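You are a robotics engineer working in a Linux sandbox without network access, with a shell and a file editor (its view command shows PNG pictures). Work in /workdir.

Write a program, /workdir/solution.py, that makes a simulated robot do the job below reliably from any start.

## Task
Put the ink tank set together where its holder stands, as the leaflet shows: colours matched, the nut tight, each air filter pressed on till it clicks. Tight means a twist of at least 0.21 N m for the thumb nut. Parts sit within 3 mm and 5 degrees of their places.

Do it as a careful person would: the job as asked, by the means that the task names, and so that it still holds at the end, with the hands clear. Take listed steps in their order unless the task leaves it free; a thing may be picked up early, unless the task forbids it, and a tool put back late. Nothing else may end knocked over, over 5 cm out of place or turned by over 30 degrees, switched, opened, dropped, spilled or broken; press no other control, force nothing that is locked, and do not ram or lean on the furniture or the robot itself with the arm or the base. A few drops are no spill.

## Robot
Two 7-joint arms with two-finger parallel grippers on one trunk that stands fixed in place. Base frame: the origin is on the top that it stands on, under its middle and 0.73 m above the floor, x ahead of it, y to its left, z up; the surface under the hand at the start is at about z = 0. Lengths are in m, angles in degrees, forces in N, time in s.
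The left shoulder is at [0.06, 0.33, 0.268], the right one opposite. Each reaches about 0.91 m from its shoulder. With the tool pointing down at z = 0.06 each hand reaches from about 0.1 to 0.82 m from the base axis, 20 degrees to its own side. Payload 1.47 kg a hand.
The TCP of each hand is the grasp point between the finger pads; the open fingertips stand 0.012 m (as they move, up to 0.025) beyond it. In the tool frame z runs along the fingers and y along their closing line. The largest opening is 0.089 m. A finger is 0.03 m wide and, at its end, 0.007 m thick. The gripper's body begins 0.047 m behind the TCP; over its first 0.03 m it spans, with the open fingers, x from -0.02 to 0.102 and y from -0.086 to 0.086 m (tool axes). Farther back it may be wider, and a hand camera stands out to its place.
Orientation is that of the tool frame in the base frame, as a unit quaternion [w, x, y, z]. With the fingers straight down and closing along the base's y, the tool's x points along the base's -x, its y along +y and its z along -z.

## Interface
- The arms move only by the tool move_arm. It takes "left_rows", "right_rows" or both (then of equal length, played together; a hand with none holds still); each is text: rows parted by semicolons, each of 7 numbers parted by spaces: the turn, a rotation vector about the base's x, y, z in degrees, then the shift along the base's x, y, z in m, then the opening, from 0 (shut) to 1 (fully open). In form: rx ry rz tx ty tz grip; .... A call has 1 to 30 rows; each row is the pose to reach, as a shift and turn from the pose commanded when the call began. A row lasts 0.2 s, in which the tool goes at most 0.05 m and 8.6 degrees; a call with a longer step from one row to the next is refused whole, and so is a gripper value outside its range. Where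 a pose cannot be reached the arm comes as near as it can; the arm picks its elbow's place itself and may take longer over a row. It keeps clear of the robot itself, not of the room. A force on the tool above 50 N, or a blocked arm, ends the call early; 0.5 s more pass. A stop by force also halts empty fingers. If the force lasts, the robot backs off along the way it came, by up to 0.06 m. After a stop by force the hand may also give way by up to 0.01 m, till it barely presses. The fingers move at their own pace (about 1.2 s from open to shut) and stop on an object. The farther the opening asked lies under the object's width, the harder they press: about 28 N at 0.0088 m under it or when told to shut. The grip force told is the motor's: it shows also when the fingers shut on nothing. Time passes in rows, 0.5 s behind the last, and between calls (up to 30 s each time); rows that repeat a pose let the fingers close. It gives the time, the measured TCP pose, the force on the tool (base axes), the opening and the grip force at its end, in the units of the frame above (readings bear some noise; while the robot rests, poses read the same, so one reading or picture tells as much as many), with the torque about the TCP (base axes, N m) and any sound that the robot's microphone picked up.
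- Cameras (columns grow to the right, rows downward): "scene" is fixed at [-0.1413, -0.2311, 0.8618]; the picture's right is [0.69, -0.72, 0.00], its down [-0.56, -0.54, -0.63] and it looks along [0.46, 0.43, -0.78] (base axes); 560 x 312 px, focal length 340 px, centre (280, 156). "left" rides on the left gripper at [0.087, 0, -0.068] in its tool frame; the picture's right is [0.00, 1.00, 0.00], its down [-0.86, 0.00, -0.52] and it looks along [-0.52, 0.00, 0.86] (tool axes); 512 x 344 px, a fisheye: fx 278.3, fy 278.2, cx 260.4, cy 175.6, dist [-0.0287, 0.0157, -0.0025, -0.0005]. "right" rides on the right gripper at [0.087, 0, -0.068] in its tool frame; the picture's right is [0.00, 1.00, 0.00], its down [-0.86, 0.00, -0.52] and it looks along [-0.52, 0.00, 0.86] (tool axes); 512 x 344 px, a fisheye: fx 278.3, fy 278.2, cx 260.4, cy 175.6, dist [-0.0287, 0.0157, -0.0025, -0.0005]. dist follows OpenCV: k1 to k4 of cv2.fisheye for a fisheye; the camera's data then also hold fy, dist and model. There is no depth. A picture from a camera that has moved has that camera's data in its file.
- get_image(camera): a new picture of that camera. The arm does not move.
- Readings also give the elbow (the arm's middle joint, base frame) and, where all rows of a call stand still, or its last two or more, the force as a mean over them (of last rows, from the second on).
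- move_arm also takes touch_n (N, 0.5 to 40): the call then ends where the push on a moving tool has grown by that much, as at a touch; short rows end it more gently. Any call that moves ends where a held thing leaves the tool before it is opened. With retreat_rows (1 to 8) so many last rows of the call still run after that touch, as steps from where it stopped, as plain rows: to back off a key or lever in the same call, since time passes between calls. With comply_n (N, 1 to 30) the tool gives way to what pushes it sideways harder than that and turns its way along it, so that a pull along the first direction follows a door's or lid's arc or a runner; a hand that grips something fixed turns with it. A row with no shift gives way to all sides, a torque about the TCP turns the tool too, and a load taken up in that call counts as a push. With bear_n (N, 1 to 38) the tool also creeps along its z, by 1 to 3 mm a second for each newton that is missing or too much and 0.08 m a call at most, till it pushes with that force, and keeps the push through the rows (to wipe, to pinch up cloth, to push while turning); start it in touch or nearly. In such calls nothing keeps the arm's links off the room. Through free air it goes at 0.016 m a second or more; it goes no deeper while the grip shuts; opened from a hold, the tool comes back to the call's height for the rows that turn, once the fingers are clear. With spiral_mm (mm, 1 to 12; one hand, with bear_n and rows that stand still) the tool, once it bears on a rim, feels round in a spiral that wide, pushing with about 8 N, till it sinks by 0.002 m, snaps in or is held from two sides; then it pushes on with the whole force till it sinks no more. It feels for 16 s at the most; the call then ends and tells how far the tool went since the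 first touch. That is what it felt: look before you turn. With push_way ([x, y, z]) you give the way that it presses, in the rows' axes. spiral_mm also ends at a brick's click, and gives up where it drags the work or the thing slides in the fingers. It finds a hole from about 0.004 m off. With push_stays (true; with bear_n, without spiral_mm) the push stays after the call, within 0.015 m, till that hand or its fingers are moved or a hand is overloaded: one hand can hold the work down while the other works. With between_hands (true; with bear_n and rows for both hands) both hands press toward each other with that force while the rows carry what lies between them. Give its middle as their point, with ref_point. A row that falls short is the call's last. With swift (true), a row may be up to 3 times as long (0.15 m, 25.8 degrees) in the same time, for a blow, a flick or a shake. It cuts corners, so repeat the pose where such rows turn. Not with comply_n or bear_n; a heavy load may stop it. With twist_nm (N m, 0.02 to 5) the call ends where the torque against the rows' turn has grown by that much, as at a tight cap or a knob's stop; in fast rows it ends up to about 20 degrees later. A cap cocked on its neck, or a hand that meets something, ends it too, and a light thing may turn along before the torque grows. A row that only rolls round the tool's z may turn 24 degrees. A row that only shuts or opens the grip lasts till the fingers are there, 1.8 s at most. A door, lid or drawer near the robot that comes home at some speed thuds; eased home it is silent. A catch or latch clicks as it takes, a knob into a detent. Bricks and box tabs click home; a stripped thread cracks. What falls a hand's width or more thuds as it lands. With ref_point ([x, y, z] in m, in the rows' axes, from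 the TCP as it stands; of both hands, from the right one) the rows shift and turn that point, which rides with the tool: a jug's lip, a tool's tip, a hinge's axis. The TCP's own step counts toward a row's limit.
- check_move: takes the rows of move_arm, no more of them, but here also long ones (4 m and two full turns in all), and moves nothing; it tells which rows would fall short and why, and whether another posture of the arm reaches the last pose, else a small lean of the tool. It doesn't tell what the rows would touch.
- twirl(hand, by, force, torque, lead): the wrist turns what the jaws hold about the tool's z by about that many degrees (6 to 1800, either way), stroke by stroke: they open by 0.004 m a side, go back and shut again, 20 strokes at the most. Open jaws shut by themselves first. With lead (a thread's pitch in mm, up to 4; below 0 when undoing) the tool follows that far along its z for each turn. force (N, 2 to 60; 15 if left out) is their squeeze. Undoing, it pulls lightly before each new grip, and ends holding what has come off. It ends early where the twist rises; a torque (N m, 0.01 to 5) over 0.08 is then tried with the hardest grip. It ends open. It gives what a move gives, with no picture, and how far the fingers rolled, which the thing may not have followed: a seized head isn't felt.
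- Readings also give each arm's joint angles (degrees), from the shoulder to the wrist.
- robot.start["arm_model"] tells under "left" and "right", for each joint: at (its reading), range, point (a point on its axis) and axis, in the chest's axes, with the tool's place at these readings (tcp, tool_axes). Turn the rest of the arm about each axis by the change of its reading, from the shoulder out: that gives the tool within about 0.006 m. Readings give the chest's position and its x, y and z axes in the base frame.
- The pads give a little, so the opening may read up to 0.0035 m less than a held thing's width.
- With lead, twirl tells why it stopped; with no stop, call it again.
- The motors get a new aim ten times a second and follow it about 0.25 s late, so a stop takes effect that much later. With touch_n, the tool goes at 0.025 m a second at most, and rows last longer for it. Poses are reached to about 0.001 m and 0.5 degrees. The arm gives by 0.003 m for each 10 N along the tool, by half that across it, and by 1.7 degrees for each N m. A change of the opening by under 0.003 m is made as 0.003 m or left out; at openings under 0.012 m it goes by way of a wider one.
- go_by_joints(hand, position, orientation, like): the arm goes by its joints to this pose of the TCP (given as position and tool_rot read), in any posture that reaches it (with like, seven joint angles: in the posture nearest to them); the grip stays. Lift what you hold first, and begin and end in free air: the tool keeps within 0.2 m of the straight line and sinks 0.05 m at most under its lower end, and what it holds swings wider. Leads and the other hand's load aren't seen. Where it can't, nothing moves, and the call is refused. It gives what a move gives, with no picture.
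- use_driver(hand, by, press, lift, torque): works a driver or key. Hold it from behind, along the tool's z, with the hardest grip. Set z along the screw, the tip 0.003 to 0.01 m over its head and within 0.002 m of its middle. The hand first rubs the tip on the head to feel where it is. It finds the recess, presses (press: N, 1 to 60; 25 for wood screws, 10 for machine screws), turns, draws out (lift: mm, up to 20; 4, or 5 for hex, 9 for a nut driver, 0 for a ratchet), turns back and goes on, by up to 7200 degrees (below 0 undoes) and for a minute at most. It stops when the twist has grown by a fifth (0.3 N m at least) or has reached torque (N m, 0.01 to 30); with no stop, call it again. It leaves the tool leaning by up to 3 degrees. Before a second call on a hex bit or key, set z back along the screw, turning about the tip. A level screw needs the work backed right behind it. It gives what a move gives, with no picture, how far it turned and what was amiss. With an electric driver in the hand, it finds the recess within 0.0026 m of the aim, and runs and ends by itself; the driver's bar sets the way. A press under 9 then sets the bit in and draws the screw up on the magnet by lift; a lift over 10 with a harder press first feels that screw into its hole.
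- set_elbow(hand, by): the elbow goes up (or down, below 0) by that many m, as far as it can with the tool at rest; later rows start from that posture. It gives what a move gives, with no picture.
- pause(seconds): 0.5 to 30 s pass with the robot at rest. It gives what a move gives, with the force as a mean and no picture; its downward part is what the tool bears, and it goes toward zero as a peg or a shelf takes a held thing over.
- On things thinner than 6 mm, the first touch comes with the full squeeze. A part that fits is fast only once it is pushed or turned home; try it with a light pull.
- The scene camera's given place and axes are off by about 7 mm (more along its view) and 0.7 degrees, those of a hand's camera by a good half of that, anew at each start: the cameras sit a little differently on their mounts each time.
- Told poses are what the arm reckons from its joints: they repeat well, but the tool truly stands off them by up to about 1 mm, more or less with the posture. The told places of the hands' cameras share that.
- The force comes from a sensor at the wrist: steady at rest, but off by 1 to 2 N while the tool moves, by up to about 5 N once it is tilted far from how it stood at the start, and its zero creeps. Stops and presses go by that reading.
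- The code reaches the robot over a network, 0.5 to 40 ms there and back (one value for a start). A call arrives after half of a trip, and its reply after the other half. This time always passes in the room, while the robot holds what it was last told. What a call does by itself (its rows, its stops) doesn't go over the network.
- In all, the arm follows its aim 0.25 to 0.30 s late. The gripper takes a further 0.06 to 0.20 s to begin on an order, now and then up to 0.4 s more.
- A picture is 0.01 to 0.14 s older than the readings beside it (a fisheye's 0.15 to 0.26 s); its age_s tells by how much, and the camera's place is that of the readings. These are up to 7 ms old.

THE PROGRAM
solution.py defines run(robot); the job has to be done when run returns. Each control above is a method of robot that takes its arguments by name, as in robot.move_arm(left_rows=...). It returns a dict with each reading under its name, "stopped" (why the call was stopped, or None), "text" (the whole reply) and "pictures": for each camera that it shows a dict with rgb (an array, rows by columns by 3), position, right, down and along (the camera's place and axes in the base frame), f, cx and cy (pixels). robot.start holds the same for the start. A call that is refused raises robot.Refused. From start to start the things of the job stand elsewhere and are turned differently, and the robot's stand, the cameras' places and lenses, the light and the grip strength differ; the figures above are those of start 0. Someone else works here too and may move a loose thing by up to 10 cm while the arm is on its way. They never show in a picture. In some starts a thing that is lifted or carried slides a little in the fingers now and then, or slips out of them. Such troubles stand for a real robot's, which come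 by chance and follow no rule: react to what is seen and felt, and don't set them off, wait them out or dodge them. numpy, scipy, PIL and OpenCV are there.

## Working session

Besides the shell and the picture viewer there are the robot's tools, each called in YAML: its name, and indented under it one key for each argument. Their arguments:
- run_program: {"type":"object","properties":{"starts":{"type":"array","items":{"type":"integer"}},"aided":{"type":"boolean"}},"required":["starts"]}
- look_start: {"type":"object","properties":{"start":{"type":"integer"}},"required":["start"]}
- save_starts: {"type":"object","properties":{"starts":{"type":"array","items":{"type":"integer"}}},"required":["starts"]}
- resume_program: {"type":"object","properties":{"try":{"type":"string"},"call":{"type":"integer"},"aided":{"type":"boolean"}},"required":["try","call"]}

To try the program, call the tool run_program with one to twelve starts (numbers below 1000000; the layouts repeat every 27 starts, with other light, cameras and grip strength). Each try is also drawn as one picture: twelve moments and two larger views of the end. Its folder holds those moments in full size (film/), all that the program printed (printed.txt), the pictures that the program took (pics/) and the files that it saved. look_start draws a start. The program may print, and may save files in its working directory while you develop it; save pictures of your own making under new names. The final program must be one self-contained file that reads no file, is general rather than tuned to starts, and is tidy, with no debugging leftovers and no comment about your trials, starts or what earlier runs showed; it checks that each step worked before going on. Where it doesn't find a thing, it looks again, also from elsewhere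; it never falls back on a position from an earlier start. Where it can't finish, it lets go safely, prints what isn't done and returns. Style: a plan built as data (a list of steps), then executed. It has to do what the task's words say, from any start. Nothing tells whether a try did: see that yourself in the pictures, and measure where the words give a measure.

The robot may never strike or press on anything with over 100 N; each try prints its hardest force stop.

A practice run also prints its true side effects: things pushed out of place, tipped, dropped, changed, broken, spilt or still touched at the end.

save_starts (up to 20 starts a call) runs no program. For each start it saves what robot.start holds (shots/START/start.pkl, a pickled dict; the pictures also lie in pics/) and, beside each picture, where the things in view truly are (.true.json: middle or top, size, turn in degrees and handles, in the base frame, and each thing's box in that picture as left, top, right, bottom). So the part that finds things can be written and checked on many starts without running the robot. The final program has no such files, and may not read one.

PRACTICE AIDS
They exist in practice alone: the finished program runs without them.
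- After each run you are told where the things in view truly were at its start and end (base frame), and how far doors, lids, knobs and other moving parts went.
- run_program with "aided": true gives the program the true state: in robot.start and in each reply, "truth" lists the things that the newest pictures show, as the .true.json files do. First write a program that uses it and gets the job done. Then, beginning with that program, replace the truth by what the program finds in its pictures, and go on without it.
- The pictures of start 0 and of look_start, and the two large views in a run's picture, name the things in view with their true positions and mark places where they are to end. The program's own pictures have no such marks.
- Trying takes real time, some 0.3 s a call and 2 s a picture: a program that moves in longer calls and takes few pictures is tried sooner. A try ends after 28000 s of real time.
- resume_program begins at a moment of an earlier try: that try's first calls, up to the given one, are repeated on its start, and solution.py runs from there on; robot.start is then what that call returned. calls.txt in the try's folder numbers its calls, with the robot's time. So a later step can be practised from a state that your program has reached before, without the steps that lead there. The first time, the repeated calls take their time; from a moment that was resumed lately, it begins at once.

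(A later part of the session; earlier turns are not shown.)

```bash
cd /workdir/dev; cat p0_head.py p1_kin.py p2_shapes.py p3_parts.py
```

```text
import math
from dataclasses import dataclass
from itertools import permutations, product

import cv2
import numpy as np
from scipy.spatial.transform import Rotation

# ---------------------------------------------------------------- poses

X, Y, Z = np.eye(3)


def unit(v):
    v = np.asarray(v, float)
    return v / (np.linalg.norm(v, axis=-1, keepdims=True) + 1e-12)


def turn(axis, degrees):
    return Rotation.from_rotvec(unit(axis) * math.radians(degrees)).as_matrix()


def pose(rot=np.eye(3), at=(0, 0, 0)):
    out = np.eye(4)
    out[:3, :3], out[:3, 3] = rot, at
    return out


def shift(x=0.0, y=0.0, z=0.0):
    return pose(at=(x, y, z))


def inv(t):
    return np.linalg.inv(t)


def apply(t, points):
    return np.asarray(points, float) @ t[:3, :3].T + t[:3, 3]


def nudge(v):
    """The pose of a shift (m) followed by a rotation vector (rad)."""
    return pose(Rotation.from_rotvec(v[3:]).as_matrix(), v[:3])


def gap(a, b):
    """Distance (m) and angle (degrees) between two poses."""
    angle = Rotation.from_matrix(a[:3, :3].T @ b[:3, :3]).magnitude()
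    return np.linalg.norm(a[:3, 3] - b[:3, 3]), math.degrees(angle)


def blend(a, b, share):
    spin = Rotation.from_matrix(b[:3, :3] @ a[:3, :3].T).as_rotvec()
    rot = Rotation.from_rotvec(spin * share).as_matrix() @ a[:3, :3]
    return pose(rot, a[:3, 3] + share * (b[:3, 3] - a[:3, 3]))


def mean_pose(poses):
    poses = np.array(poses)
    return pose(Rotation.from_matrix(poses[:, :3, :3]).mean().as_matrix(), poses[:, :3, 3].mean(0))


def heading(v):
    return math.degrees(math.atan2(v[1], v[0]))


def tilt_of(t):
    return math.degrees(math.acos(np.clip(t[2, 2], -1, 1)))


def tool_down(at, side, lean=0.0):
    """Fingers down, the camera on the side with that heading; lean swings the tips toward that side."""
    return pose(turn(Z, side) @ turn(Y, -lean) @ np.diag([1.0, -1.0, -1.0]), at)


# ---------------------------------------------------------------- kinematics

class Chain:
    """One arm's joints. The elbow is kept up, and rolled aside only where it would fold too far."""

    FREE = [0, 1, 3, 4, 5, 6]
    MARGINS = np.array([4, 4, 4, 0.3, 4, 4, 4])

    def __init__(self, start, hand):
        model = start["arm_model"][hand]
        chest = pose(np.array(start["chest axes"]).T, start["chest position"])
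        self.at = np.array(model["at"])
        self.low, self.high = np.array(model["range"]).T
        self.points = apply(chest, model["point"])
        self.axes = unit(np.array(model["axis"]) @ chest[:3, :3].T)
        rot = Rotation.from_matrix(np.array(model["tool_axes"]).T).as_matrix()
        self.tool = chest @ pose(rot, model["tcp"])
        self.shoulder = self.points[0]
        self.cross = np.array([np.cross(np.eye(3), a) for a in self.axes])

    def forward(self, q):
        """For rows of joint angles: tool poses, and points and directions of the joints' axes."""
        angle = np.radians(np.atleast_2d(q) - self.at)
        rot = np.tile(np.eye(3), (len(angle), 1, 1))
        off = np.zeros((len(angle), 3))
        points, axes = [], []
        for j, k in enumerate(self.cross):
            point = rot @ self.points[j] + off
            points.append(point)
            axes.append(rot @ self.axes[j])
            a = angle[:, j, None, None]
            rot = rot @ (np.eye(3) + np.sin(a) * k + (1 - np.cos(a)) * (k @ k))
            off = point - rot @ self.points[j]
        tool = np.tile(np.eye(4), (len(angle), 1, 1))
        tool[:, :3, :3] = rot @ self.tool[:3, :3]
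        tool[:, :3, 3] = rot @ self.tool[:3, 3] + off
        return tool, np.stack(points, 1), np.stack(axes, 1)

    def guess(self, targets):
        wrist = targets[:, :3, 3] - 0.25 * targets[:, :3, 2] - self.shoulder
        q = np.tile([0.0, -10.0, 0.0, 115.0, 0.0, 75.0, 0.0], (len(targets), 1))
        q[:, 0] = np.degrees(np.arctan2(wrist[:, 1], wrist[:, 0])) * np.sign(self.axes[0, 2])
        tool, _, axes = self.forward(q)
        have, want = tool[:, :3, 1], targets[:, :3, 1]
        q[:, 6] = np.degrees(np.arctan2((np.cross(have, want) * axes[:, 6]).sum(1), (have * want).sum(1)))
        return q

    def converge(self, targets, q):
        """Move rows of joint angles to tool poses; tell which got there."""
        error = np.zeros(len(q))
        busy = np.arange(len(q))
        for _ in range(40):
            tool, points, axes = self.forward(q[busy])
            spin = Rotation.from_matrix(targets[busy, :3, :3] @ tool[:, :3, :3].transpose(0, 2, 1)).as_rotvec()
            miss = np.hstack([targets[busy, :3, 3] - tool[:, :3, 3], 0.3 * spin])
            error[busy] = np.linalg.norm(miss, axis=1)
            jac = np.concatenate([np.cross(axes, tool[:, None, :3, 3] - points), 0.3 * axes], 2)[:, self.FREE]
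            normal = jac @ jac.transpose(0, 2, 1) + (1e-5 + 0.1 * error[busy, None, None] ** 2) * np.eye(6)
            step = np.degrees(np.linalg.solve(normal, jac @ miss[..., None])[..., 0])
            step /= np.maximum(1, np.abs(step).max(1, keepdims=True) / 25)
            q[np.ix_(busy, self.FREE)] += step
            busy = busy[error[busy] > 1e-5]
            if not len(busy):
                break
        return q, error < 2e-4

    def play(self, q):
        """How far the joints are from the ends of their usable ranges."""
        return (np.minimum(q - self.low, self.high - q) - self.MARGINS).min(-1)

    def inverse(self, targets, seed=None):
        """Joint angles for tool poses, and whether each is reached inside the joints' ranges."""
        targets = np.reshape(targets, (-1, 4, 4))
        q, there = self.converge(targets, self.guess(targets) if seed is None else seed * [1, 1, 0, 1, 1, 1, 1])
        for roll in 20, 35, 50:
            beyond = q[:, 3] - self.high[3] + self.MARGINS[3]
            folded = np.flatnonzero(there & (beyond > 0) & (beyond < 5))
            if len(folded):
                q[folded, 2] = roll * np.where(q[folded, 0] > 0, 1, -1)
                q[folded], there[folded] = self.converge(targets[folded], q[folded])
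        if seed is None:
            q[:, 6] = (q[:, 6] + 180) % 360 - 180
        return q, there & (self.play(q) > 0)

# ---------------------------------------------------------------- shapes

NONE, CYAN, MAGENTA, YELLOW, BLACK, WHITE, HOLLOW, METAL, PATCH, BOARD, HIDDEN = range(11)
INKS = {"cyan": CYAN, "magenta": MAGENTA, "yellow": YELLOW, "black": BLACK}
FILM = 1e-4


@dataclass
class Solid:
    """A box, or a cylinder along z, between two corners."""
    low: np.ndarray
    high: np.ndarray
    paint: int
    round: bool = False

    def __post_init__(self):
        self.low, self.high = np.array(self.low, float), np.array(self.high, float)
        self.middle, self.half = (self.low + self.high) / 2, (self.high - self.low) / 2

    def enter(self, origin, way):
        """How far each ray goes till it enters (inf where it misses); coordinates come first."""
        near, far = 0.0, np.inf
        for k in [2] if self.round else range(3):
            a, b = (self.low[k] - origin[k]) / way[k], (self.high[k] - origin[k]) / way[k]
            near, far = np.maximum(near, np.minimum(a, b)), np.minimum(far, np.maximum(a, b))
        if self.round:
            x, y = origin[0] - self.middle[0], origin[1] - self.middle[1]
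            a, b = way[0] ** 2 + way[1] ** 2, x * way[0] + y * way[1]
            root = np.sqrt(np.maximum(b * b - a * (x * x + y * y - self.half[0] ** 2), 0))
            near, far = np.maximum(near, (-b - root) / a), np.minimum(far, (root - b) / a)
        return np.where(near < far, near, np.inf)

    def distance(self, points):
        d = np.abs(points - self.middle)
        if self.round:
            d = np.stack([np.hypot(d[..., 0], d[..., 1]) - self.half[0], d[..., 2] - self.half[2]], -1)
        else:
            d = d - self.half
        return np.linalg.norm(np.maximum(d, 0), axis=-1) + np.minimum(d.max(-1), 0)

    def shifted(self, by):
        return Solid(self.low + by, self.high + by, self.paint, self.round)

    def lowest(self, up):
        across = math.hypot(*up[:2]) * self.half[0] if self.round else np.abs(up[:2]) @ self.half[:2]
        return up @ self.middle - abs(up[2]) * self.half[2] - across

    def edges(self, eye, spacing):
        """Points and tangents along the edges, and along a cylinder's outline as seen from eye."""
        def spread(length, least=2):
            n = max(least, int(length / spacing + 0.37))
            return (2 * np.arange(n) + 1) / n - 1

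        def ends(k):
            return (-1, 1) if self.half[k] > 2 * FILM else (0,)

        points, tangents = [], []

        def line(at, k):
            if self.half[k] > 2 * FILM:
                along = spread(2 * self.half[k])[:, None] * np.eye(3)[k]
                points.append(at + along * max(self.half[k] - 0.001, self.half[k] / 2))
                tangents.append(np.tile(np.eye(3)[k], (len(along), 1)))

        if self.round:
            radius = self.half[0]
            a = np.pi * spread(2 * np.pi * radius, 12)
            ring = np.stack([np.cos(a), np.sin(a), 0 * a], 1)
            for end in ends(2):
                points.append(self.middle + radius * ring + end * self.half[2] * Z)
                tangents.append(np.cross(Z, ring))
            dx, dy = (eye - self.middle)[:2]
            swing = math.acos(min(1.0, radius / max(math.hypot(dx, dy), 1e-6)))
            for a in math.atan2(dy, dx) + np.array([-swing, swing]):
                line(self.middle + radius * np.array([math.cos(a), math.sin(a), 0]), 2)
        else:
            for k, i, j in ((0, 1, 2), (1, 2, 0), (2, 0, 1)):
                for u in ends(i):
                    for v in ends(j):
                        line(self.middle + self.half * (u * np.eye(3)[i] + v * np.eye(3)[j]), k)
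        return np.vstack(points), np.vstack(tangents)


def box(xs, ys, zs, paint):
    low, high = np.sort([xs, ys, zs], axis=1).T
    return Solid(low, high, paint)


def rod(x, y, diameter, zs, paint):
    r = diameter / 2
    return Solid((x - r, y - r, zs[0]), (x + r, y + r, zs[1]), paint, True)


def around(middle, width):
    return middle - width / 2, middle + width / 2


class Shape:
    """Painted solids in a thing's own frame; those as thin as a film are marks on the others."""

    def __init__(self, solids, spacing=0.003):
        self.solids, self.spacing = solids, spacing
        self.bulk = [s for s in solids if s.half.min() > 2 * FILM]
        self.low = np.min([s.low for s in solids], 0)
        self.high = np.max([s.high for s in solids], 0)
        self.middle = (self.low + self.high) / 2
        self.radius = np.linalg.norm(self.high - self.low) / 2

    def cast(self, origin, way):
        """The paint that each ray meets first, and how far away."""
        origin, way = np.moveaxis(origin, -1, 0), np.moveaxis(way, -1, 0)
        way = np.where(np.abs(way) < 1e-7, np.float32(1e-7), way)
        depth = np.full(way.shape[1:], np.inf, way.dtype)
        paint = np.zeros(way.shape[1:], int)
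        for solid in self.solids:
            far = solid.enter(origin, way)
            paint[far < depth] = solid.paint
            depth = np.minimum(depth, far)
        return paint, depth

    def distance(self, points):
        return np.min([s.distance(points) for s in self.bulk], 0)

    def edges(self, eye):
        points, tangents = zip(*(s.edges(eye, self.spacing) for s in self.solids))
        return np.vstack(points), np.vstack(tangents)


def finger_reach(opening):
    """How far the fingertips stand beyond the TCP: the linkage swings them out as it shuts."""
    return math.sqrt(0.055 ** 2 - (opening / 2 - 0.009) ** 2) - 0.030


def finger_shape(opening):
    tip, half = finger_reach(opening), opening / 2
    solids = []
    for s in (-1, 1):
        solids.append(box((-0.0175, 0.0175), (s * (half - 0.001), s * (half + 0.012)), (tip - 0.05, tip + 0.002), HIDDEN))
        solids.append(box((-0.02, 0.02), (s * half, s * (half + 0.045)), (tip - 0.1, tip - 0.032), HIDDEN))
    return Shape(solids + [box((-0.03, 0.03), (-0.06, 0.06), (-0.12, -0.045), HIDDEN)])


# ---------------------------------------------------------------- the set's parts

BOARD_TOP = 0.009
POCKETS = (0.078, 0.036, -0.036, -0.078)  # along the holder, from its stud
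POCKET_FLOOR, HOLDER_TOP, STUD_TOP = 0.008, 0.036, 0.1105
SPIGOT = 0.010  # ahead of a tank's middle
LID_TOP, COLLAR_TOP, NIPPLE_TOP = 0.080, 0.091, 0.100
BAR_THICK, BLOCK_HEIGHT, FILTER_HEIGHT = 0.010, 0.012, 0.021


def holder_shape(inks=(PATCH,) * 4):
    """Its origin is under the stud; x points from the coloured patches to the back."""
    solids = [box((-0.023, 0.043), around(0, 0.2062), (POCKET_FLOOR, HOLDER_TOP), WHITE),
              box((-0.0416, 0.046), around(0, 0.212), (0, POCKET_FLOOR), METAL),
              rod(0, 0, 0.007, (HOLDER_TOP, STUD_TOP), HIDDEN)]
    for y in POCKETS:
        solids.append(box(around(SPIGOT, 0.0513), around(y, 0.0353), around(HOLDER_TOP, FILM), HOLLOW))
    for y, ink in zip(POCKETS, inks):
        solids.append(box(around(-0.033, 0.0117), around(y, 0.0277), around(POCKET_FLOOR, FILM), ink))
        solids.append(box(around(-0.023, FILM), around(y, 0.0279), (0.0143, 0.0299), ink))
    return Shape(solids, 0.005)


def tank_shape(ink):
    xs, ys = around(0, 0.0493), around(0, 0.0332)
    return Shape([box(xs, ys, (0, 0.0648), ink), box(xs, ys, (0.0648, LID_TOP), WHITE),
                  rod(-SPIGOT, 0, 0.014, (LID_TOP, COLLAR_TOP), WHITE),
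                  rod(-SPIGOT, 0, 0.007, (COLLAR_TOP, NIPPLE_TOP), WHITE),
                  box((0.0042, 0.0199), around(0, 0.0237), around(LID_TOP, FILM), ink),
                  box(around(xs[0], FILM), around(0, 0.0265), (0.0297, 0.0620), WHITE)])


def bar_shape():
    """Its polished sides mirror what is round it, so only the top face is painted."""
    top = around(BAR_THICK, 2 * FILM)
    return Shape([box(around(0, 0.0279), around(0, 0.1937), (0, BAR_THICK - FILM), NONE),
                  box(around(0, 0.028), around(0, 0.1938), around(BAR_THICK, FILM), METAL),
                  rod(0, 0, 0.0075, top, HOLLOW)] + [rod(0, y, 0.016, top, HOLLOW) for y in POCKETS])


def blocks_shape():
    """The two blocks that the bar lies on, in its frame."""
    return Shape([box(around(0, 0.05), around(y, 0.018), (-BLOCK_HEIGHT, -FILM), HIDDEN) for y in (-0.057, 0.057)])


def nut_shape():
    return Shape([rod(0, 0, 0.0298, (0.0145, 0.027), BLACK), rod(0, 0, 0.014, (0, 0.0145), BLACK)], 0.002)


def filter_shape(ink):
    return Shape([rod(0, 0, 0.0206, (0, 0.0166), ink), rod(0, 0, 0.013, (0.0166, 0.0175), WHITE)], 0.002)
```

```bash
cd /workdir/dev; cat p4_vision.py p5_find.py
```

```text
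# ---------------------------------------------------------------- pictures

def ramp(x, zero, one):
    return np.clip((x - zero) / (one - zero), 0, 1)


def sample(image, uv, how=cv2.INTER_LINEAR):
    """The image's values between pixels."""
    flat = np.float32(uv).reshape(-1, 2)
    rows = -(-len(flat) // 1024)
    grid = np.resize(flat, (rows, 1024, 2))
    values = cv2.remap(image, grid[..., 0], grid[..., 1], how, borderMode=cv2.BORDER_REPLICATE)
    return values.reshape(rows * 1024, -1)[:len(flat)].reshape(uv.shape[:-1] + image.shape[2:])


class Lens:
    """A hand camera: its fisheye, how it truly sits against the told place, and its white."""

    def __init__(self, picture):
        self.focal = np.array([picture["f"], picture.get("fy", picture["f"])])
        self.centre = np.array([picture["cx"], picture["cy"]])
        self.size = np.array(picture["rgb"].shape[1::-1])
        self.bend = np.poly1d([*picture["dist"][::-1], 1.0])
        self.error = np.zeros(6)
        self.white = np.percentile(picture["rgb"].reshape(-1, 3), 97, axis=0)
        angles = np.linspace(0, 1.4, 400)
        flat = (np.stack(np.meshgrid(*map(np.arange, self.size)), -1) - self.centre) / self.focal
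        angle = np.interp(np.linalg.norm(flat, axis=-1), angles * self.bend(angles ** 2), angles)[..., None]
        self.rays = np.concatenate([unit(flat) * np.sin(angle), np.cos(angle)], -1)

    def project(self, points):
        angle = np.arctan2(np.linalg.norm(points[..., :2], axis=-1), points[..., 2])
        bent = np.where(angle < 1.4, angle * self.bend(angle ** 2), 9.0)
        return self.centre + self.focal * unit(points[..., :2]) * bent[..., None]

    def shows(self, uv, margin=4):
        return ((uv >= margin) & (uv < self.size - 1 - margin)).all(-1)


def balance(lens, views):
    """Take the camera's white from the brightest of the table in its views."""
    u, v = np.meshgrid(np.arange(0, lens.size[0], 3), np.arange(0, lens.size[1] * 5 // 8, 3))
    pixels = []
    for view in views:
        xy = view.on_level(u, v, 0.0)[..., :2]
        pixels.append(view.raw[v, u][((xy > AREA[0]) & (xy < AREA[1])).all(-1)])
    pixels = np.vstack(pixels).astype(float)
    light = pixels.sum(1)
    usable = pixels.max(1) < 250
    top = pixels[usable & (light >= np.percentile(light[usable], 82))]
    lens.white = np.median(top / top.sum(1, keepdims=True), 0) * np.percentile(light, 92)
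    for view in views:
        view.develop()


def told_camera(picture):
    axes = np.array([picture["right"], picture["down"], picture["along"]]).T
    return pose(Rotation.from_matrix(axes).as_matrix(), picture["position"])


class View:
    """A picture with the poses of its camera and of the hand that took it."""

    def __init__(self, picture, lens, tool, opening):
        self.raw, self.lens, self.tool = picture["rgb"], lens, tool
        self.told = told_camera(picture)
        self.riders = [(finger_shape(opening), tool)]  # the fingers, and what they hold
        self.develop()

    @property
    def camera(self):
        return self.told @ nudge(self.lens.error)

    def project(self, points):
        return self.lens.project(apply(inv(self.camera), points))

    def rays(self, u, v):
        return self.lens.rays[v, u] @ self.camera[:3, :3].T

    def on_level(self, u, v, height):
        """Where pixels' rays meet a level plane."""
        eye, rays = self.camera[:3, 3], self.rays(u, v)
        return eye + rays * ((height - eye[2]) / np.minimum(rays[..., 2:], -1e-3))

    def develop(self):
        """Per paint: how much each pixel looks like it (like), and a value that rises into it (rise)."""
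        self.rgb = cv2.GaussianBlur(np.float32(self.raw / self.lens.white), (0, 0), 0.7)
        log = np.log(self.rgb + 0.03)
        red, blue = log[..., 0] - log[..., 1], log[..., 2] - log[..., 1]
        light = np.log(self.rgb.max(-1) + 0.03)
        mean = self.rgb.mean(-1)
        like = np.zeros((HIDDEN + 1,) + red.shape, np.float32)
        like[CYAN] = ramp(-red, 0.27, 0.55) * ramp(blue, -0.15, 0.0)
        like[MAGENTA] = ramp(red + blue, 0.2, 0.6) * ramp(red, 0.1, 0.25)
        like[YELLOW] = ramp(-blue - 1.5 * np.maximum(red - 0.1, 0), 0.3, 0.6)
        inked = like.max(0)
        dark = (1 - inked) * ramp(mean, 0.21, 0.14)
        like[BOARD] = ramp(-red, 0.05, 0.10) * (1 - inked - dark)
        plain = 1 - inked - dark - like[BOARD]
        glint = ramp(blue - red, -0.10, -0.02) * ramp(mean, 0.68, 0.5)  # shadows are warmer than black plastic
        like[BLACK] = dark + plain * np.maximum(ramp(mean, 0.42, 0.32), glint)
        like[WHITE] = plain * ramp(mean, 0.28, 0.44) * (1 - 0.5 * glint)
        like[METAL] = plain
        like[HOLLOW] = (1 - inked) * ramp(mean, 0.7, 0.4) * (1 - 0.7 * like[BOARD])
        like[PATCH] = np.maximum(inked, like[BLACK])
        self.like = like
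        self.rise = like.copy()
        self.rise[BLACK] = 0.5 * like[BLACK] - light
        self.rise[WHITE] = 0.7 * (plain + light)
        self.rise[HOLLOW] = -light

    def cast(self, rays, others, but=None):
        """The paint that rays from the camera meet on the riders or the (shape, pose) others, and how far away."""
        eye = self.camera[:3, 3]
        paint, depth = np.zeros(len(rays), int), np.full(len(rays), np.inf)
        for shape, at in [rider for rider in self.riders if rider[0] is not but] + list(others):
            to = apply(at, shape.middle) - eye
            near = np.flatnonzero(to @ to - (rays @ to) ** 2 < shape.radius ** 2)
            met, far = shape.cast(apply(inv(at), eye), rays[near] @ at[:3, :3])
            first = far < depth[near]
            paint[near[first]], depth[near[first]] = met[first], far[first]
        return paint, depth

    def backdrop(self, others, ground=()):
        """For each pixel, the paint that it should show and how far away the others hide what is behind."""
        u, v = np.meshgrid(*(np.arange(0, n, 2) for n in self.lens.size))
        rays = self.rays(u, v).reshape(-1, 3)
        paint, depth = self.cast(rays, others)
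        paint[np.isfinite(depth) & (paint == NONE)] = HIDDEN
        for shape, at in ground:
            paint = np.where(paint, paint, shape.cast(apply(inv(at), self.camera[:3, 3]), rays @ at[:3, :3])[0])
        paint = np.uint8(np.where(paint, paint, WHITE))
        return [a.reshape(u.shape).repeat(2, 0).repeat(2, 1) for a in (paint, np.float32(depth))]

    def borders(self, shape, at, others=()):
        """The thing's visible borders between paints: points and directions across, and the two paints."""
        eye = apply(inv(at), self.camera[:3, 3])
        points, tangents = shape.edges(eye)
        across = unit(np.cross(tangents, points - eye))
        far = np.linalg.norm(points - eye, axis=1)
        steps = np.array([-2.0, -0.3, 0.3, 2.0])[:, None, None] * (far / self.lens.focal[0])[:, None]
        rays = unit(points + steps * across - eye)
        paint, depth = shape.cast(eye, rays)
        cover = self.cast(rays.reshape(-1, 3) @ at[:3, :3].T, others, shape)[1].reshape(depth.shape)
        keep = (paint[0] == paint[1]) & (paint[2] == paint[3]) & (paint[1] != paint[2])
        keep &= (np.abs(depth[1:3].min(0) - far) < 0.004) & (paint != HIDDEN).all(0)
        keep &= (cover > far + 0.002).all(0) & self.lens.shows(self.project(apply(at, points)))
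        return points[keep], tangents[keep], across[keep], paint[1][keep], paint[2][keep]

    def match(self, shape, at, reach, others=()):
        """Look for the thing's borders within reach pixels of where they are expected."""
        points, tangents, across, before, after = self.borders(shape, at, others)
        if len(points) < 4:
            return Match(self, np.zeros((0, 3)), np.zeros((0, 2)), np.zeros((0, 2)), np.zeros(0), 0)
        uv, ahead, aside = (self.project(apply(at, points + 1e-4 * d)) for d in (0, tangents, across))
        along = unit(ahead - uv)
        normal = along[:, ::-1] * [1, -1]
        normal *= np.sign(((aside - uv) * normal).sum(1, keepdims=True))
        offsets = np.arange(-reach - 2, reach + 2.1, 0.5)
        line = uv[:, None] + offsets[:, None] * normal[:, None]
        colour = np.mean([sample(self.rgb, line + d * along[:, None]) for d in (-1, 0, 1)], 0)
        rise = np.zeros(line.shape[:2])
        for paint in set(before) | set(after):
            rise += sample(self.rise[paint], line) * ((after == paint) * 1.0 - (before == paint))[:, None]
        slope = np.linalg.norm(colour[:, 5:-3] - colour[:, 3:-5], axis=-1)
        sure = ramp(rise[:, 8:] - rise[:, :-8], 0.1, 0.6) * ramp(slope, 0.008, 0.04)
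        peak = (slope[:, 1:-1] >= slope[:, :-2]) & (slope[:, 1:-1] > slope[:, 2:])
        merit = peak * (sure * slope ** 0.3)[:, 1:-1] / (1 + (offsets[5:-5] / reach) ** 2)
        best, rows = merit.argmax(1) + 1, np.arange(len(uv))
        left, top, right = (slope[rows, best + d] for d in (-1, 0, 1))
        offset = offsets[4 + best] + 0.25 * (left - right) / np.minimum(left - 2 * top + right, -1e-9)
        weight = sure[rows, best] * (merit.max(1) > 0)
        found = weight > 0.1
        target = uv + offset[:, None] * normal
        return Match(self, points[found], target[found], normal[found], weight[found], len(points))


@dataclass
class Match:
    view: View
    points: np.ndarray
    target: np.ndarray
    normal: np.ndarray
    weight: np.ndarray
    expected: int

    def misses(self, at):
        return ((self.view.project(apply(at, self.points)) - self.target) * self.normal).sum(1)


def solve(misses, start, weight, slack, scale, prior=None):
    """Robust least squares; slack is how far each unknown may be expected to lie from its prior."""
    x = np.array(start, float)
    prior = np.zeros(len(x)) if prior is None else prior
    for _ in range(4):
        r = misses(x)
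        jac = np.stack([(misses(x + 1e-6 * e) - r) / 1e-6 for e in np.eye(len(x))], 1)
        w = weight / (1 + (r / scale) ** 2)
        normal = jac.T @ (w[:, None] * jac) + np.diag(1 / np.square(slack))
        x -= np.linalg.solve(normal, jac.T @ (w * r) + (x - prior) / np.square(slack))
    return x


def refine(shape, at, views, slack, others=(), axes=np.eye(3), reaches=(7, 4, 2.5, 2)):
    """Fit a pose to the borders in the views; also tell what share of the borders is where it should be."""
    pivot = pose(axes, apply(at, shape.middle))
    rest = inv(pivot) @ at
    x = np.zeros(6)
    for reach in reaches:
        matches = [view.match(shape, pivot @ nudge(x) @ rest, reach, others) for view in views]
        weight = np.concatenate([m.weight for m in matches])
        if len(weight) < 8:
            return at, 0.0

        def misses(trial):
            return np.concatenate([m.misses(pivot @ nudge(trial) @ rest) for m in matches])

        x = solve(misses, x, weight, slack, reach / 4)
    return pivot @ nudge(x) @ rest, weight[np.abs(misses(x)) < 1].sum() / sum(m.expected for m in matches)


def calibrate(lens, shape, at, views, others=()):
    """Fit the camera's mounting and the holder's place together to views from all sides."""
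    slack = [0.004, 0.004, 0.006, 0.006, 0.006, 0.006, 0.02, 0.02, 0.0003, 0.0005, 0.0005, 0.1]
    x = np.r_[lens.error, np.zeros(6)]
    for reach in (12, 8, 5, 3, 2):
        matches = [view.match(shape, at @ nudge(x[6:]), reach, others) for view in views]
        weight = np.concatenate([m.weight for m in matches])

        def misses(trial):
            lens.error = trial[:6]
            return np.concatenate([m.misses(at @ nudge(trial[6:])) for m in matches])

        x = solve(misses, x, 0.1 * weight, slack, reach / 4)
    return at @ nudge(x[6:]), weight[np.abs(misses(x)) < 1].sum() / max(1, sum(m.expected for m in matches))



# ---------------------------------------------------------------- the room, and finding things in it

AREA = np.array([[0.02, -0.32], [0.62, 0.70]])  # the part of the table that is searched
SPOTS = np.stack(np.meshgrid(*[np.linspace(-1, 1, 28)] * 2), -1).reshape(-1, 2)
LEVEL = (0.01, 0.01, 0.002, 0.01, 0.01, 0.2)  # slack of a pose that rests flat, and of one that may lean
LEANING = (0.01, 0.01, 0.01, 0.2, 0.2, 0.2)


def lattice(middle, reach, step):
    n = int(reach / step + 0.5)
    return middle + step * np.stack(np.meshgrid(*[np.arange(-n, n + 1)] * 2), -1).reshape(-1, 2)


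def raised(xy, z):
    return np.concatenate([xy, np.broadcast_to(z, xy.shape[:-1])[..., None]], -1)


def upward(axis):
    """The shortest turn that brings an axis to point up."""
    return turn(np.cross(axis, Z) + 1e-9 * X, math.degrees(math.acos(np.clip(axis @ Z, -1, 1))))


def attitudes(up):
    """All round, the turns that bring an axis to point up."""
    return np.array([turn(Z, yaw) @ upward(up) for yaw in range(0, 360, 15)])


@dataclass(eq=False)
class Thing:
    name: str
    shape: Shape
    paint: int  # what tells it best from the ground
    ups: tuple = (Z,)  # its axes that may point up at rest
    spins: tuple = (0,)  # the turns about its own z that leave it the same
    holds: tuple = ()
    props: tuple = (0.0,)  # how high over the ground it may rest
    rights: float = 0.0  # the lean from which it safely settles upright
    at: np.ndarray = None
    doubts: int = 0  # how often it has been looked for anew on suspicion

    @property
    def is_round(self):
        return len(self.spins) > 2

    @property
    def middle(self):
        return apply(self.at, self.shape.middle)

    def twins(self, at):
        """The poses in which it is the same as in this one; of a round thing's, the first has a level x."""
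        level = heading((at[2, 1], -at[2, 0])) if self.is_round and abs(at[2, 2]) < 0.99 else 0
        return np.array([at @ pose(turn(Z, level + spin)) for spin in self.spins])

    def rested(self, rot, xy, level):
        """Its pose when turned so, with its middle over xy and its lowest point on that level."""
        lowest = min(solid.lowest(rot[2]) for solid in self.shape.bulk)
        return pose(rot, (*(xy - rot[:2] @ self.shape.middle), level - lowest))


class Room:
    """What is known to be where. Fixtures are (shape, pose) pairs."""

    def __init__(self, shoulders):
        foot = Shape([rod(0, 0, 0.13, (0, 0.04), HIDDEN), rod(0, 0, 0.098, (0, 0.17), HIDDEN)])
        clamp = Shape([rod(0, 0, 0.102, (0, 0.09), HIDDEN), box((-0.12, 0.071), (-0.029, 0.029), (0.085, 0.108), HIDDEN)])
        pole = Shape([rod(0, 0, 0.045, (0, 0.8), HIDDEN)])
        self.feet = [(foot, shift(*shoulder[:2])) for shoulder in shoulders]
        self.mast = [(clamp, np.eye(4)), (pole, pose(turn(Y, -14), (-0.007, 0, 0.1)))]
        self.robot = self.feet + self.mast
        self.ground = [(Shape([box((-1, 1), (-1, 1), (-0.1, 0), WHITE)]), np.eye(4))]  # what fingertips have to shun
        self.board = None
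        self.fixtures = {}
        self.things = []  # those that stand loose

    def obstacles(self, *but):
        return [*self.fixtures.values(), *((t.shape, t.at) for t in self.things if t.at is not None and t not in but)]

    def others(self, *but):
        return self.robot + self.obstacles(*but)

    def inside_board(self, xy):
        """How far points lie inside the board's edge."""
        shape, at = self.board
        return (shape.high[:2] - np.abs(apply(inv(at), raised(np.asarray(xy), 0.0))[..., :2])).min(-1)

    def level(self, xy):
        return BOARD_TOP * (self.inside_board(xy) > 0)

    def find_board(self, views):
        """Find the blue board, and keep the room behind it free for the leaflet that leans there."""
        step = 0.002
        grid = np.stack(np.meshgrid(*[np.arange(a - 0.05, b + 0.05, step) for a, b in AREA.T]), -1)
        points = raised(grid.reshape(-1, 2), BOARD_TOP)
        blue, seen = np.zeros((2, len(points)))
        for view in views:
            uv = view.project(points)
            shown = view.lens.shows(uv) & (sample(view.backdrop(self.robot)[0], uv, cv2.INTER_NEAREST) != HIDDEN)
            weight = shown / np.linalg.norm(points - view.camera[:3, 3], axis=1) ** 3
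            blue += weight * sample(view.like[BOARD], uv)
            seen += weight
        mask = np.uint8(blue > 0.5 * seen).reshape(grid.shape[:2])
        mask = cv2.morphologyEx(mask, cv2.MORPH_OPEN, np.ones((9, 9)))
        count, labels, stats, _ = cv2.connectedComponentsWithStats(mask)
        if count < 2:
            return False
        outline = cv2.boxPoints(cv2.minAreaRect(np.float32(grid[labels == 1 + stats[1:, 4].argmax()])))
        sides = sorted([outline[1] - outline[0], outline[2] - outline[1]], key=np.linalg.norm)
        middle = outline.mean(0)
        at = pose(turn(Z, heading(sides[0] * np.sign(sides[0] @ middle))), (*middle, 0))
        half = np.linalg.norm(sides, axis=1) / 2
        local = apply(inv(at), points)[:, :2]
        edges = np.zeros((2, 2))
        for k, end in np.ndindex(2, 2):
            out = (2 * end - 1) * local[:, k] - half[k]
            strip = (np.abs(out) < 0.02) & (np.abs(local[:, 1 - k]) < half[1 - k] - 0.02) & (seen > 0)
            rings = np.int32((out[strip] + 0.02) / step)
            share = np.bincount(rings, blue[strip] / seen[strip], 20) / np.maximum(np.bincount(rings, None, 20), 1)
            edges[k, end] = (2 * end - 1) * (half[k] - 0.02 + step * ramp(share / share.max(), 0.3, 0.7).sum())
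        at = at @ shift(*edges.mean(1))
        xs, ys = edges - edges.mean(1, keepdims=True)
        self.board = Shape([box(xs, ys, (-0.01, BOARD_TOP - FILM), HOLLOW), box(xs, ys, around(BOARD_TOP, FILM), BOARD)]), at
        self.ground[1:] = [(Shape([box(xs + [-0.002, 0.002], ys + [-0.002, 0.002], (-0.1, BOARD_TOP), BOARD)]), at)]
        leaflet = Shape([box((-0.005, 0.03), around(0, 0.56), (-0.01, 0.34), HIDDEN)])
        self.fixtures["leaflet"] = leaflet, at @ pose(turn(Y, 35), (xs[1] + 0.008, 0, 0))
        return True


class Search:
    """Looks for one thing in some views, by laying its painted shape over what the known things leave unexplained."""

    def __init__(self, room, thing, views):
        self.room, self.thing, self.views, self.shape = room, thing, views, thing.shape
        self.size = np.median(self.shape.high - self.shape.low)
        self.step = self.size / 7
        self.others = room.others(thing)
        self.paints = sorted({s.paint for s in self.shape.solids} - {NONE, HIDDEN})
        self.backdrops = {view: view.backdrop(self.others, [room.board]) for view in views}

    def evidence(self, view, uv, far, paints):
        """At pixels: whether a thing that far away would show, and for each paint how much better it fits."""
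        paint, depth = self.backdrops[view]
        u, v = np.moveaxis(np.int32(np.clip(uv + 0.5, 0, view.lens.size - 1)), -1, 0)
        behind = paint[v, u]
        shown = view.lens.shows(uv) & (behind != HIDDEN) & (depth[v, u] > far)
        explained = view.like[behind, v, u]
        return shown, [shown * (view.like[p, v, u] - explained) for p in paints]

    def seeds(self, near, reach, count):
        """The likeliest places within reach of near, or anywhere."""
        grid = np.stack(np.meshgrid(*[np.arange(a, b, self.step) for a, b in AREA.T]), -1)
        votes = np.zeros(grid.shape[:2], np.float32)
        points = raised(grid, self.room.level(grid) + self.thing.props[0] + min(0.45 * self.size, 0.025))
        for view in self.views:
            far = np.linalg.norm(points - view.camera[:3, 3], axis=-1)
            fit, = self.evidence(view, view.project(points), far, [self.thing.paint])[1]
            votes += np.maximum(fit, 0.25 * fit)
        votes = cv2.GaussianBlur(votes, (0, 0), 0.3 * self.shape.radius / self.step)
        peaks = (votes == cv2.dilate(votes, np.ones((7, 7)))) & (votes > 0.02)
        if near is not None:
            peaks &= np.linalg.norm(grid - near[:2], axis=-1) < reach
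        return grid[peaks][np.argsort(-votes[peaks])[:count]]

    def rate(self, rots, middles):
        """For every turn at every place: the evidence for it, and how much of that its telling paint could give."""
        score, most = np.zeros((2, len(rots), len(middles)))
        told = score.copy()
        centre = middles.mean(0)
        for view in self.views:
            eye, spot = view.camera[:3, 3], view.project(centre)
            if not view.lens.shows(spot, -25):
                continue
            way, far = unit(centre - eye), np.linalg.norm(centre - eye)
            across = unit(np.cross(way, view.camera[:3, 1]))
            screen = centre + self.shape.radius * 1.05 * SPOTS @ np.array([across, np.cross(way, across)])
            uv = view.project(screen) + (view.project(middles) - spot)[:, None]
            shown, fits = self.evidence(view, uv, far, self.paints)
            if shown.any():
                origins = self.shape.middle + (eye - centre) @ rots
                painted = self.shape.cast(np.float32(origins[:, None]), np.float32(unit(screen - eye) @ rots))[0]
                for paint, fit in zip(self.paints, fits):
                    cover = np.float32(painted == paint) / far
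                    score += cover @ fit.T
                    if paint == self.thing.paint:
                        told += cover @ fit.T
                        most += cover @ np.float32(shown).T
        return score, told, most

    def best_near(self, rots, middle, reach, step):
        middles = raised(lattice(middle[:2], reach, step), middle[2])
        score = self.rate(rots, middles)[0]
        i, j = np.unravel_index(score.argmax(), score.shape)
        return score[i, j], rots[i], middles[j]

    def judge(self, at):
        """The evidence for a pose, and the share of its telling paint that is there (None where it wouldn't show)."""
        score, told, most = (v.item() for v in self.rate(at[None, :3, :3], apply(at, [self.shape.middle])))
        return score, (told / most if most > 30 else None)

    def fit(self, start, slack):
        at, share = refine(self.shape, start, self.views, slack, self.others)
        score, quality = self.judge(at)
        return Sighting(at, score * (0.5 + share), quality or 0.0, share)

    def fit_flat(self, rot, xy, level):
        """Fit it as resting on a level; a pose that comes out nearly so is laid quite flat."""
        thing, shape = self.thing, self.shape
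        rots = np.array([turn(Z, yaw) @ rot for yaw in (0, -3, 3, -6, 6, -10, 10)])
        _, rot, middle = self.best_near(rots, apply(thing.rested(rot, xy, level), shape.middle), 1.4 * self.step, self.step / 3)
        seen = self.fit(thing.rested(rot, middle[:2], level), LEVEL)
        yaw = Rotation.from_matrix(seen.at[:3, :3] @ rot.T).as_rotvec(degrees=True)[2]
        flat = thing.rested(turn(Z, yaw) @ rot, apply(seen.at, shape.middle)[:2], level)
        if np.less(gap(flat, seen.at), (0.003, 5)).all():
            seen.at = flat
        return seen

    def rough(self, xy):
        """For each way of resting near a place: the evidence, the best turn and place, and the height of its prop."""
        found = []
        for up, prop in product(self.thing.ups, self.thing.props):
            rots = attitudes(up)[:1 if self.thing.is_round and abs(up[2]) > 0.9 else None]
            middle = apply(self.thing.rested(rots[0], xy, self.room.level(xy) + prop), self.shape.middle)
            found.append((*self.best_near(rots, middle, 5 * self.step, self.step), prop))
        return sorted(found, key=lambda f: -f[0])

    def exact(self, rough):
        """The best sighting that comes of the rough ones at a place."""
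        sightings = []
        for score, rot, middle, prop in rough[:3]:
            if score > 0.7 * rough[0][0]:
                levels = set(self.room.level(lattice(middle[:2], 0.02, 0.02)))
                sightings += [self.fit_flat(rot, middle[:2], level + prop) for level in levels]
        best = max(sightings, key=lambda s: s.merit)
        if best.share < (0.45 if self.thing.is_round else 0.65):
            pivot, flat = shift(*apply(best.at, self.shape.middle)), best.at
            for axis in X, -X, Y, -Y:
                leaning = self.fit(pivot @ pose(turn(axis, 12)) @ inv(pivot) @ flat, LEANING)
                if leaning.merit > 1.05 * best.merit:
                    best = leaning
        return best

    def run(self, near=None, reach=0.0):
        """The sightings of the thing, the most convincing first."""
        places = [self.rough(xy) for xy in self.seeds(near, reach, 4)]
        bar = 0.3 * max([place[0][0] for place in places] + [0])
        sightings = [self.exact(place) for place in places if place[0][0] > bar]
        return sorted((s for s in sightings if s.quality > 0.1), key=lambda s: -s.rank)


@dataclass
class Sighting:
    at: np.ndarray
    merit: float
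    quality: float  # the share of its telling paint that is there
    share: float  # the share of its borders that is there

    @property
    def rank(self):
        return self.share + 0.5 * self.quality

    @property
    def sure(self):
        return self.share > 0.45 and self.quality > 0.2
```

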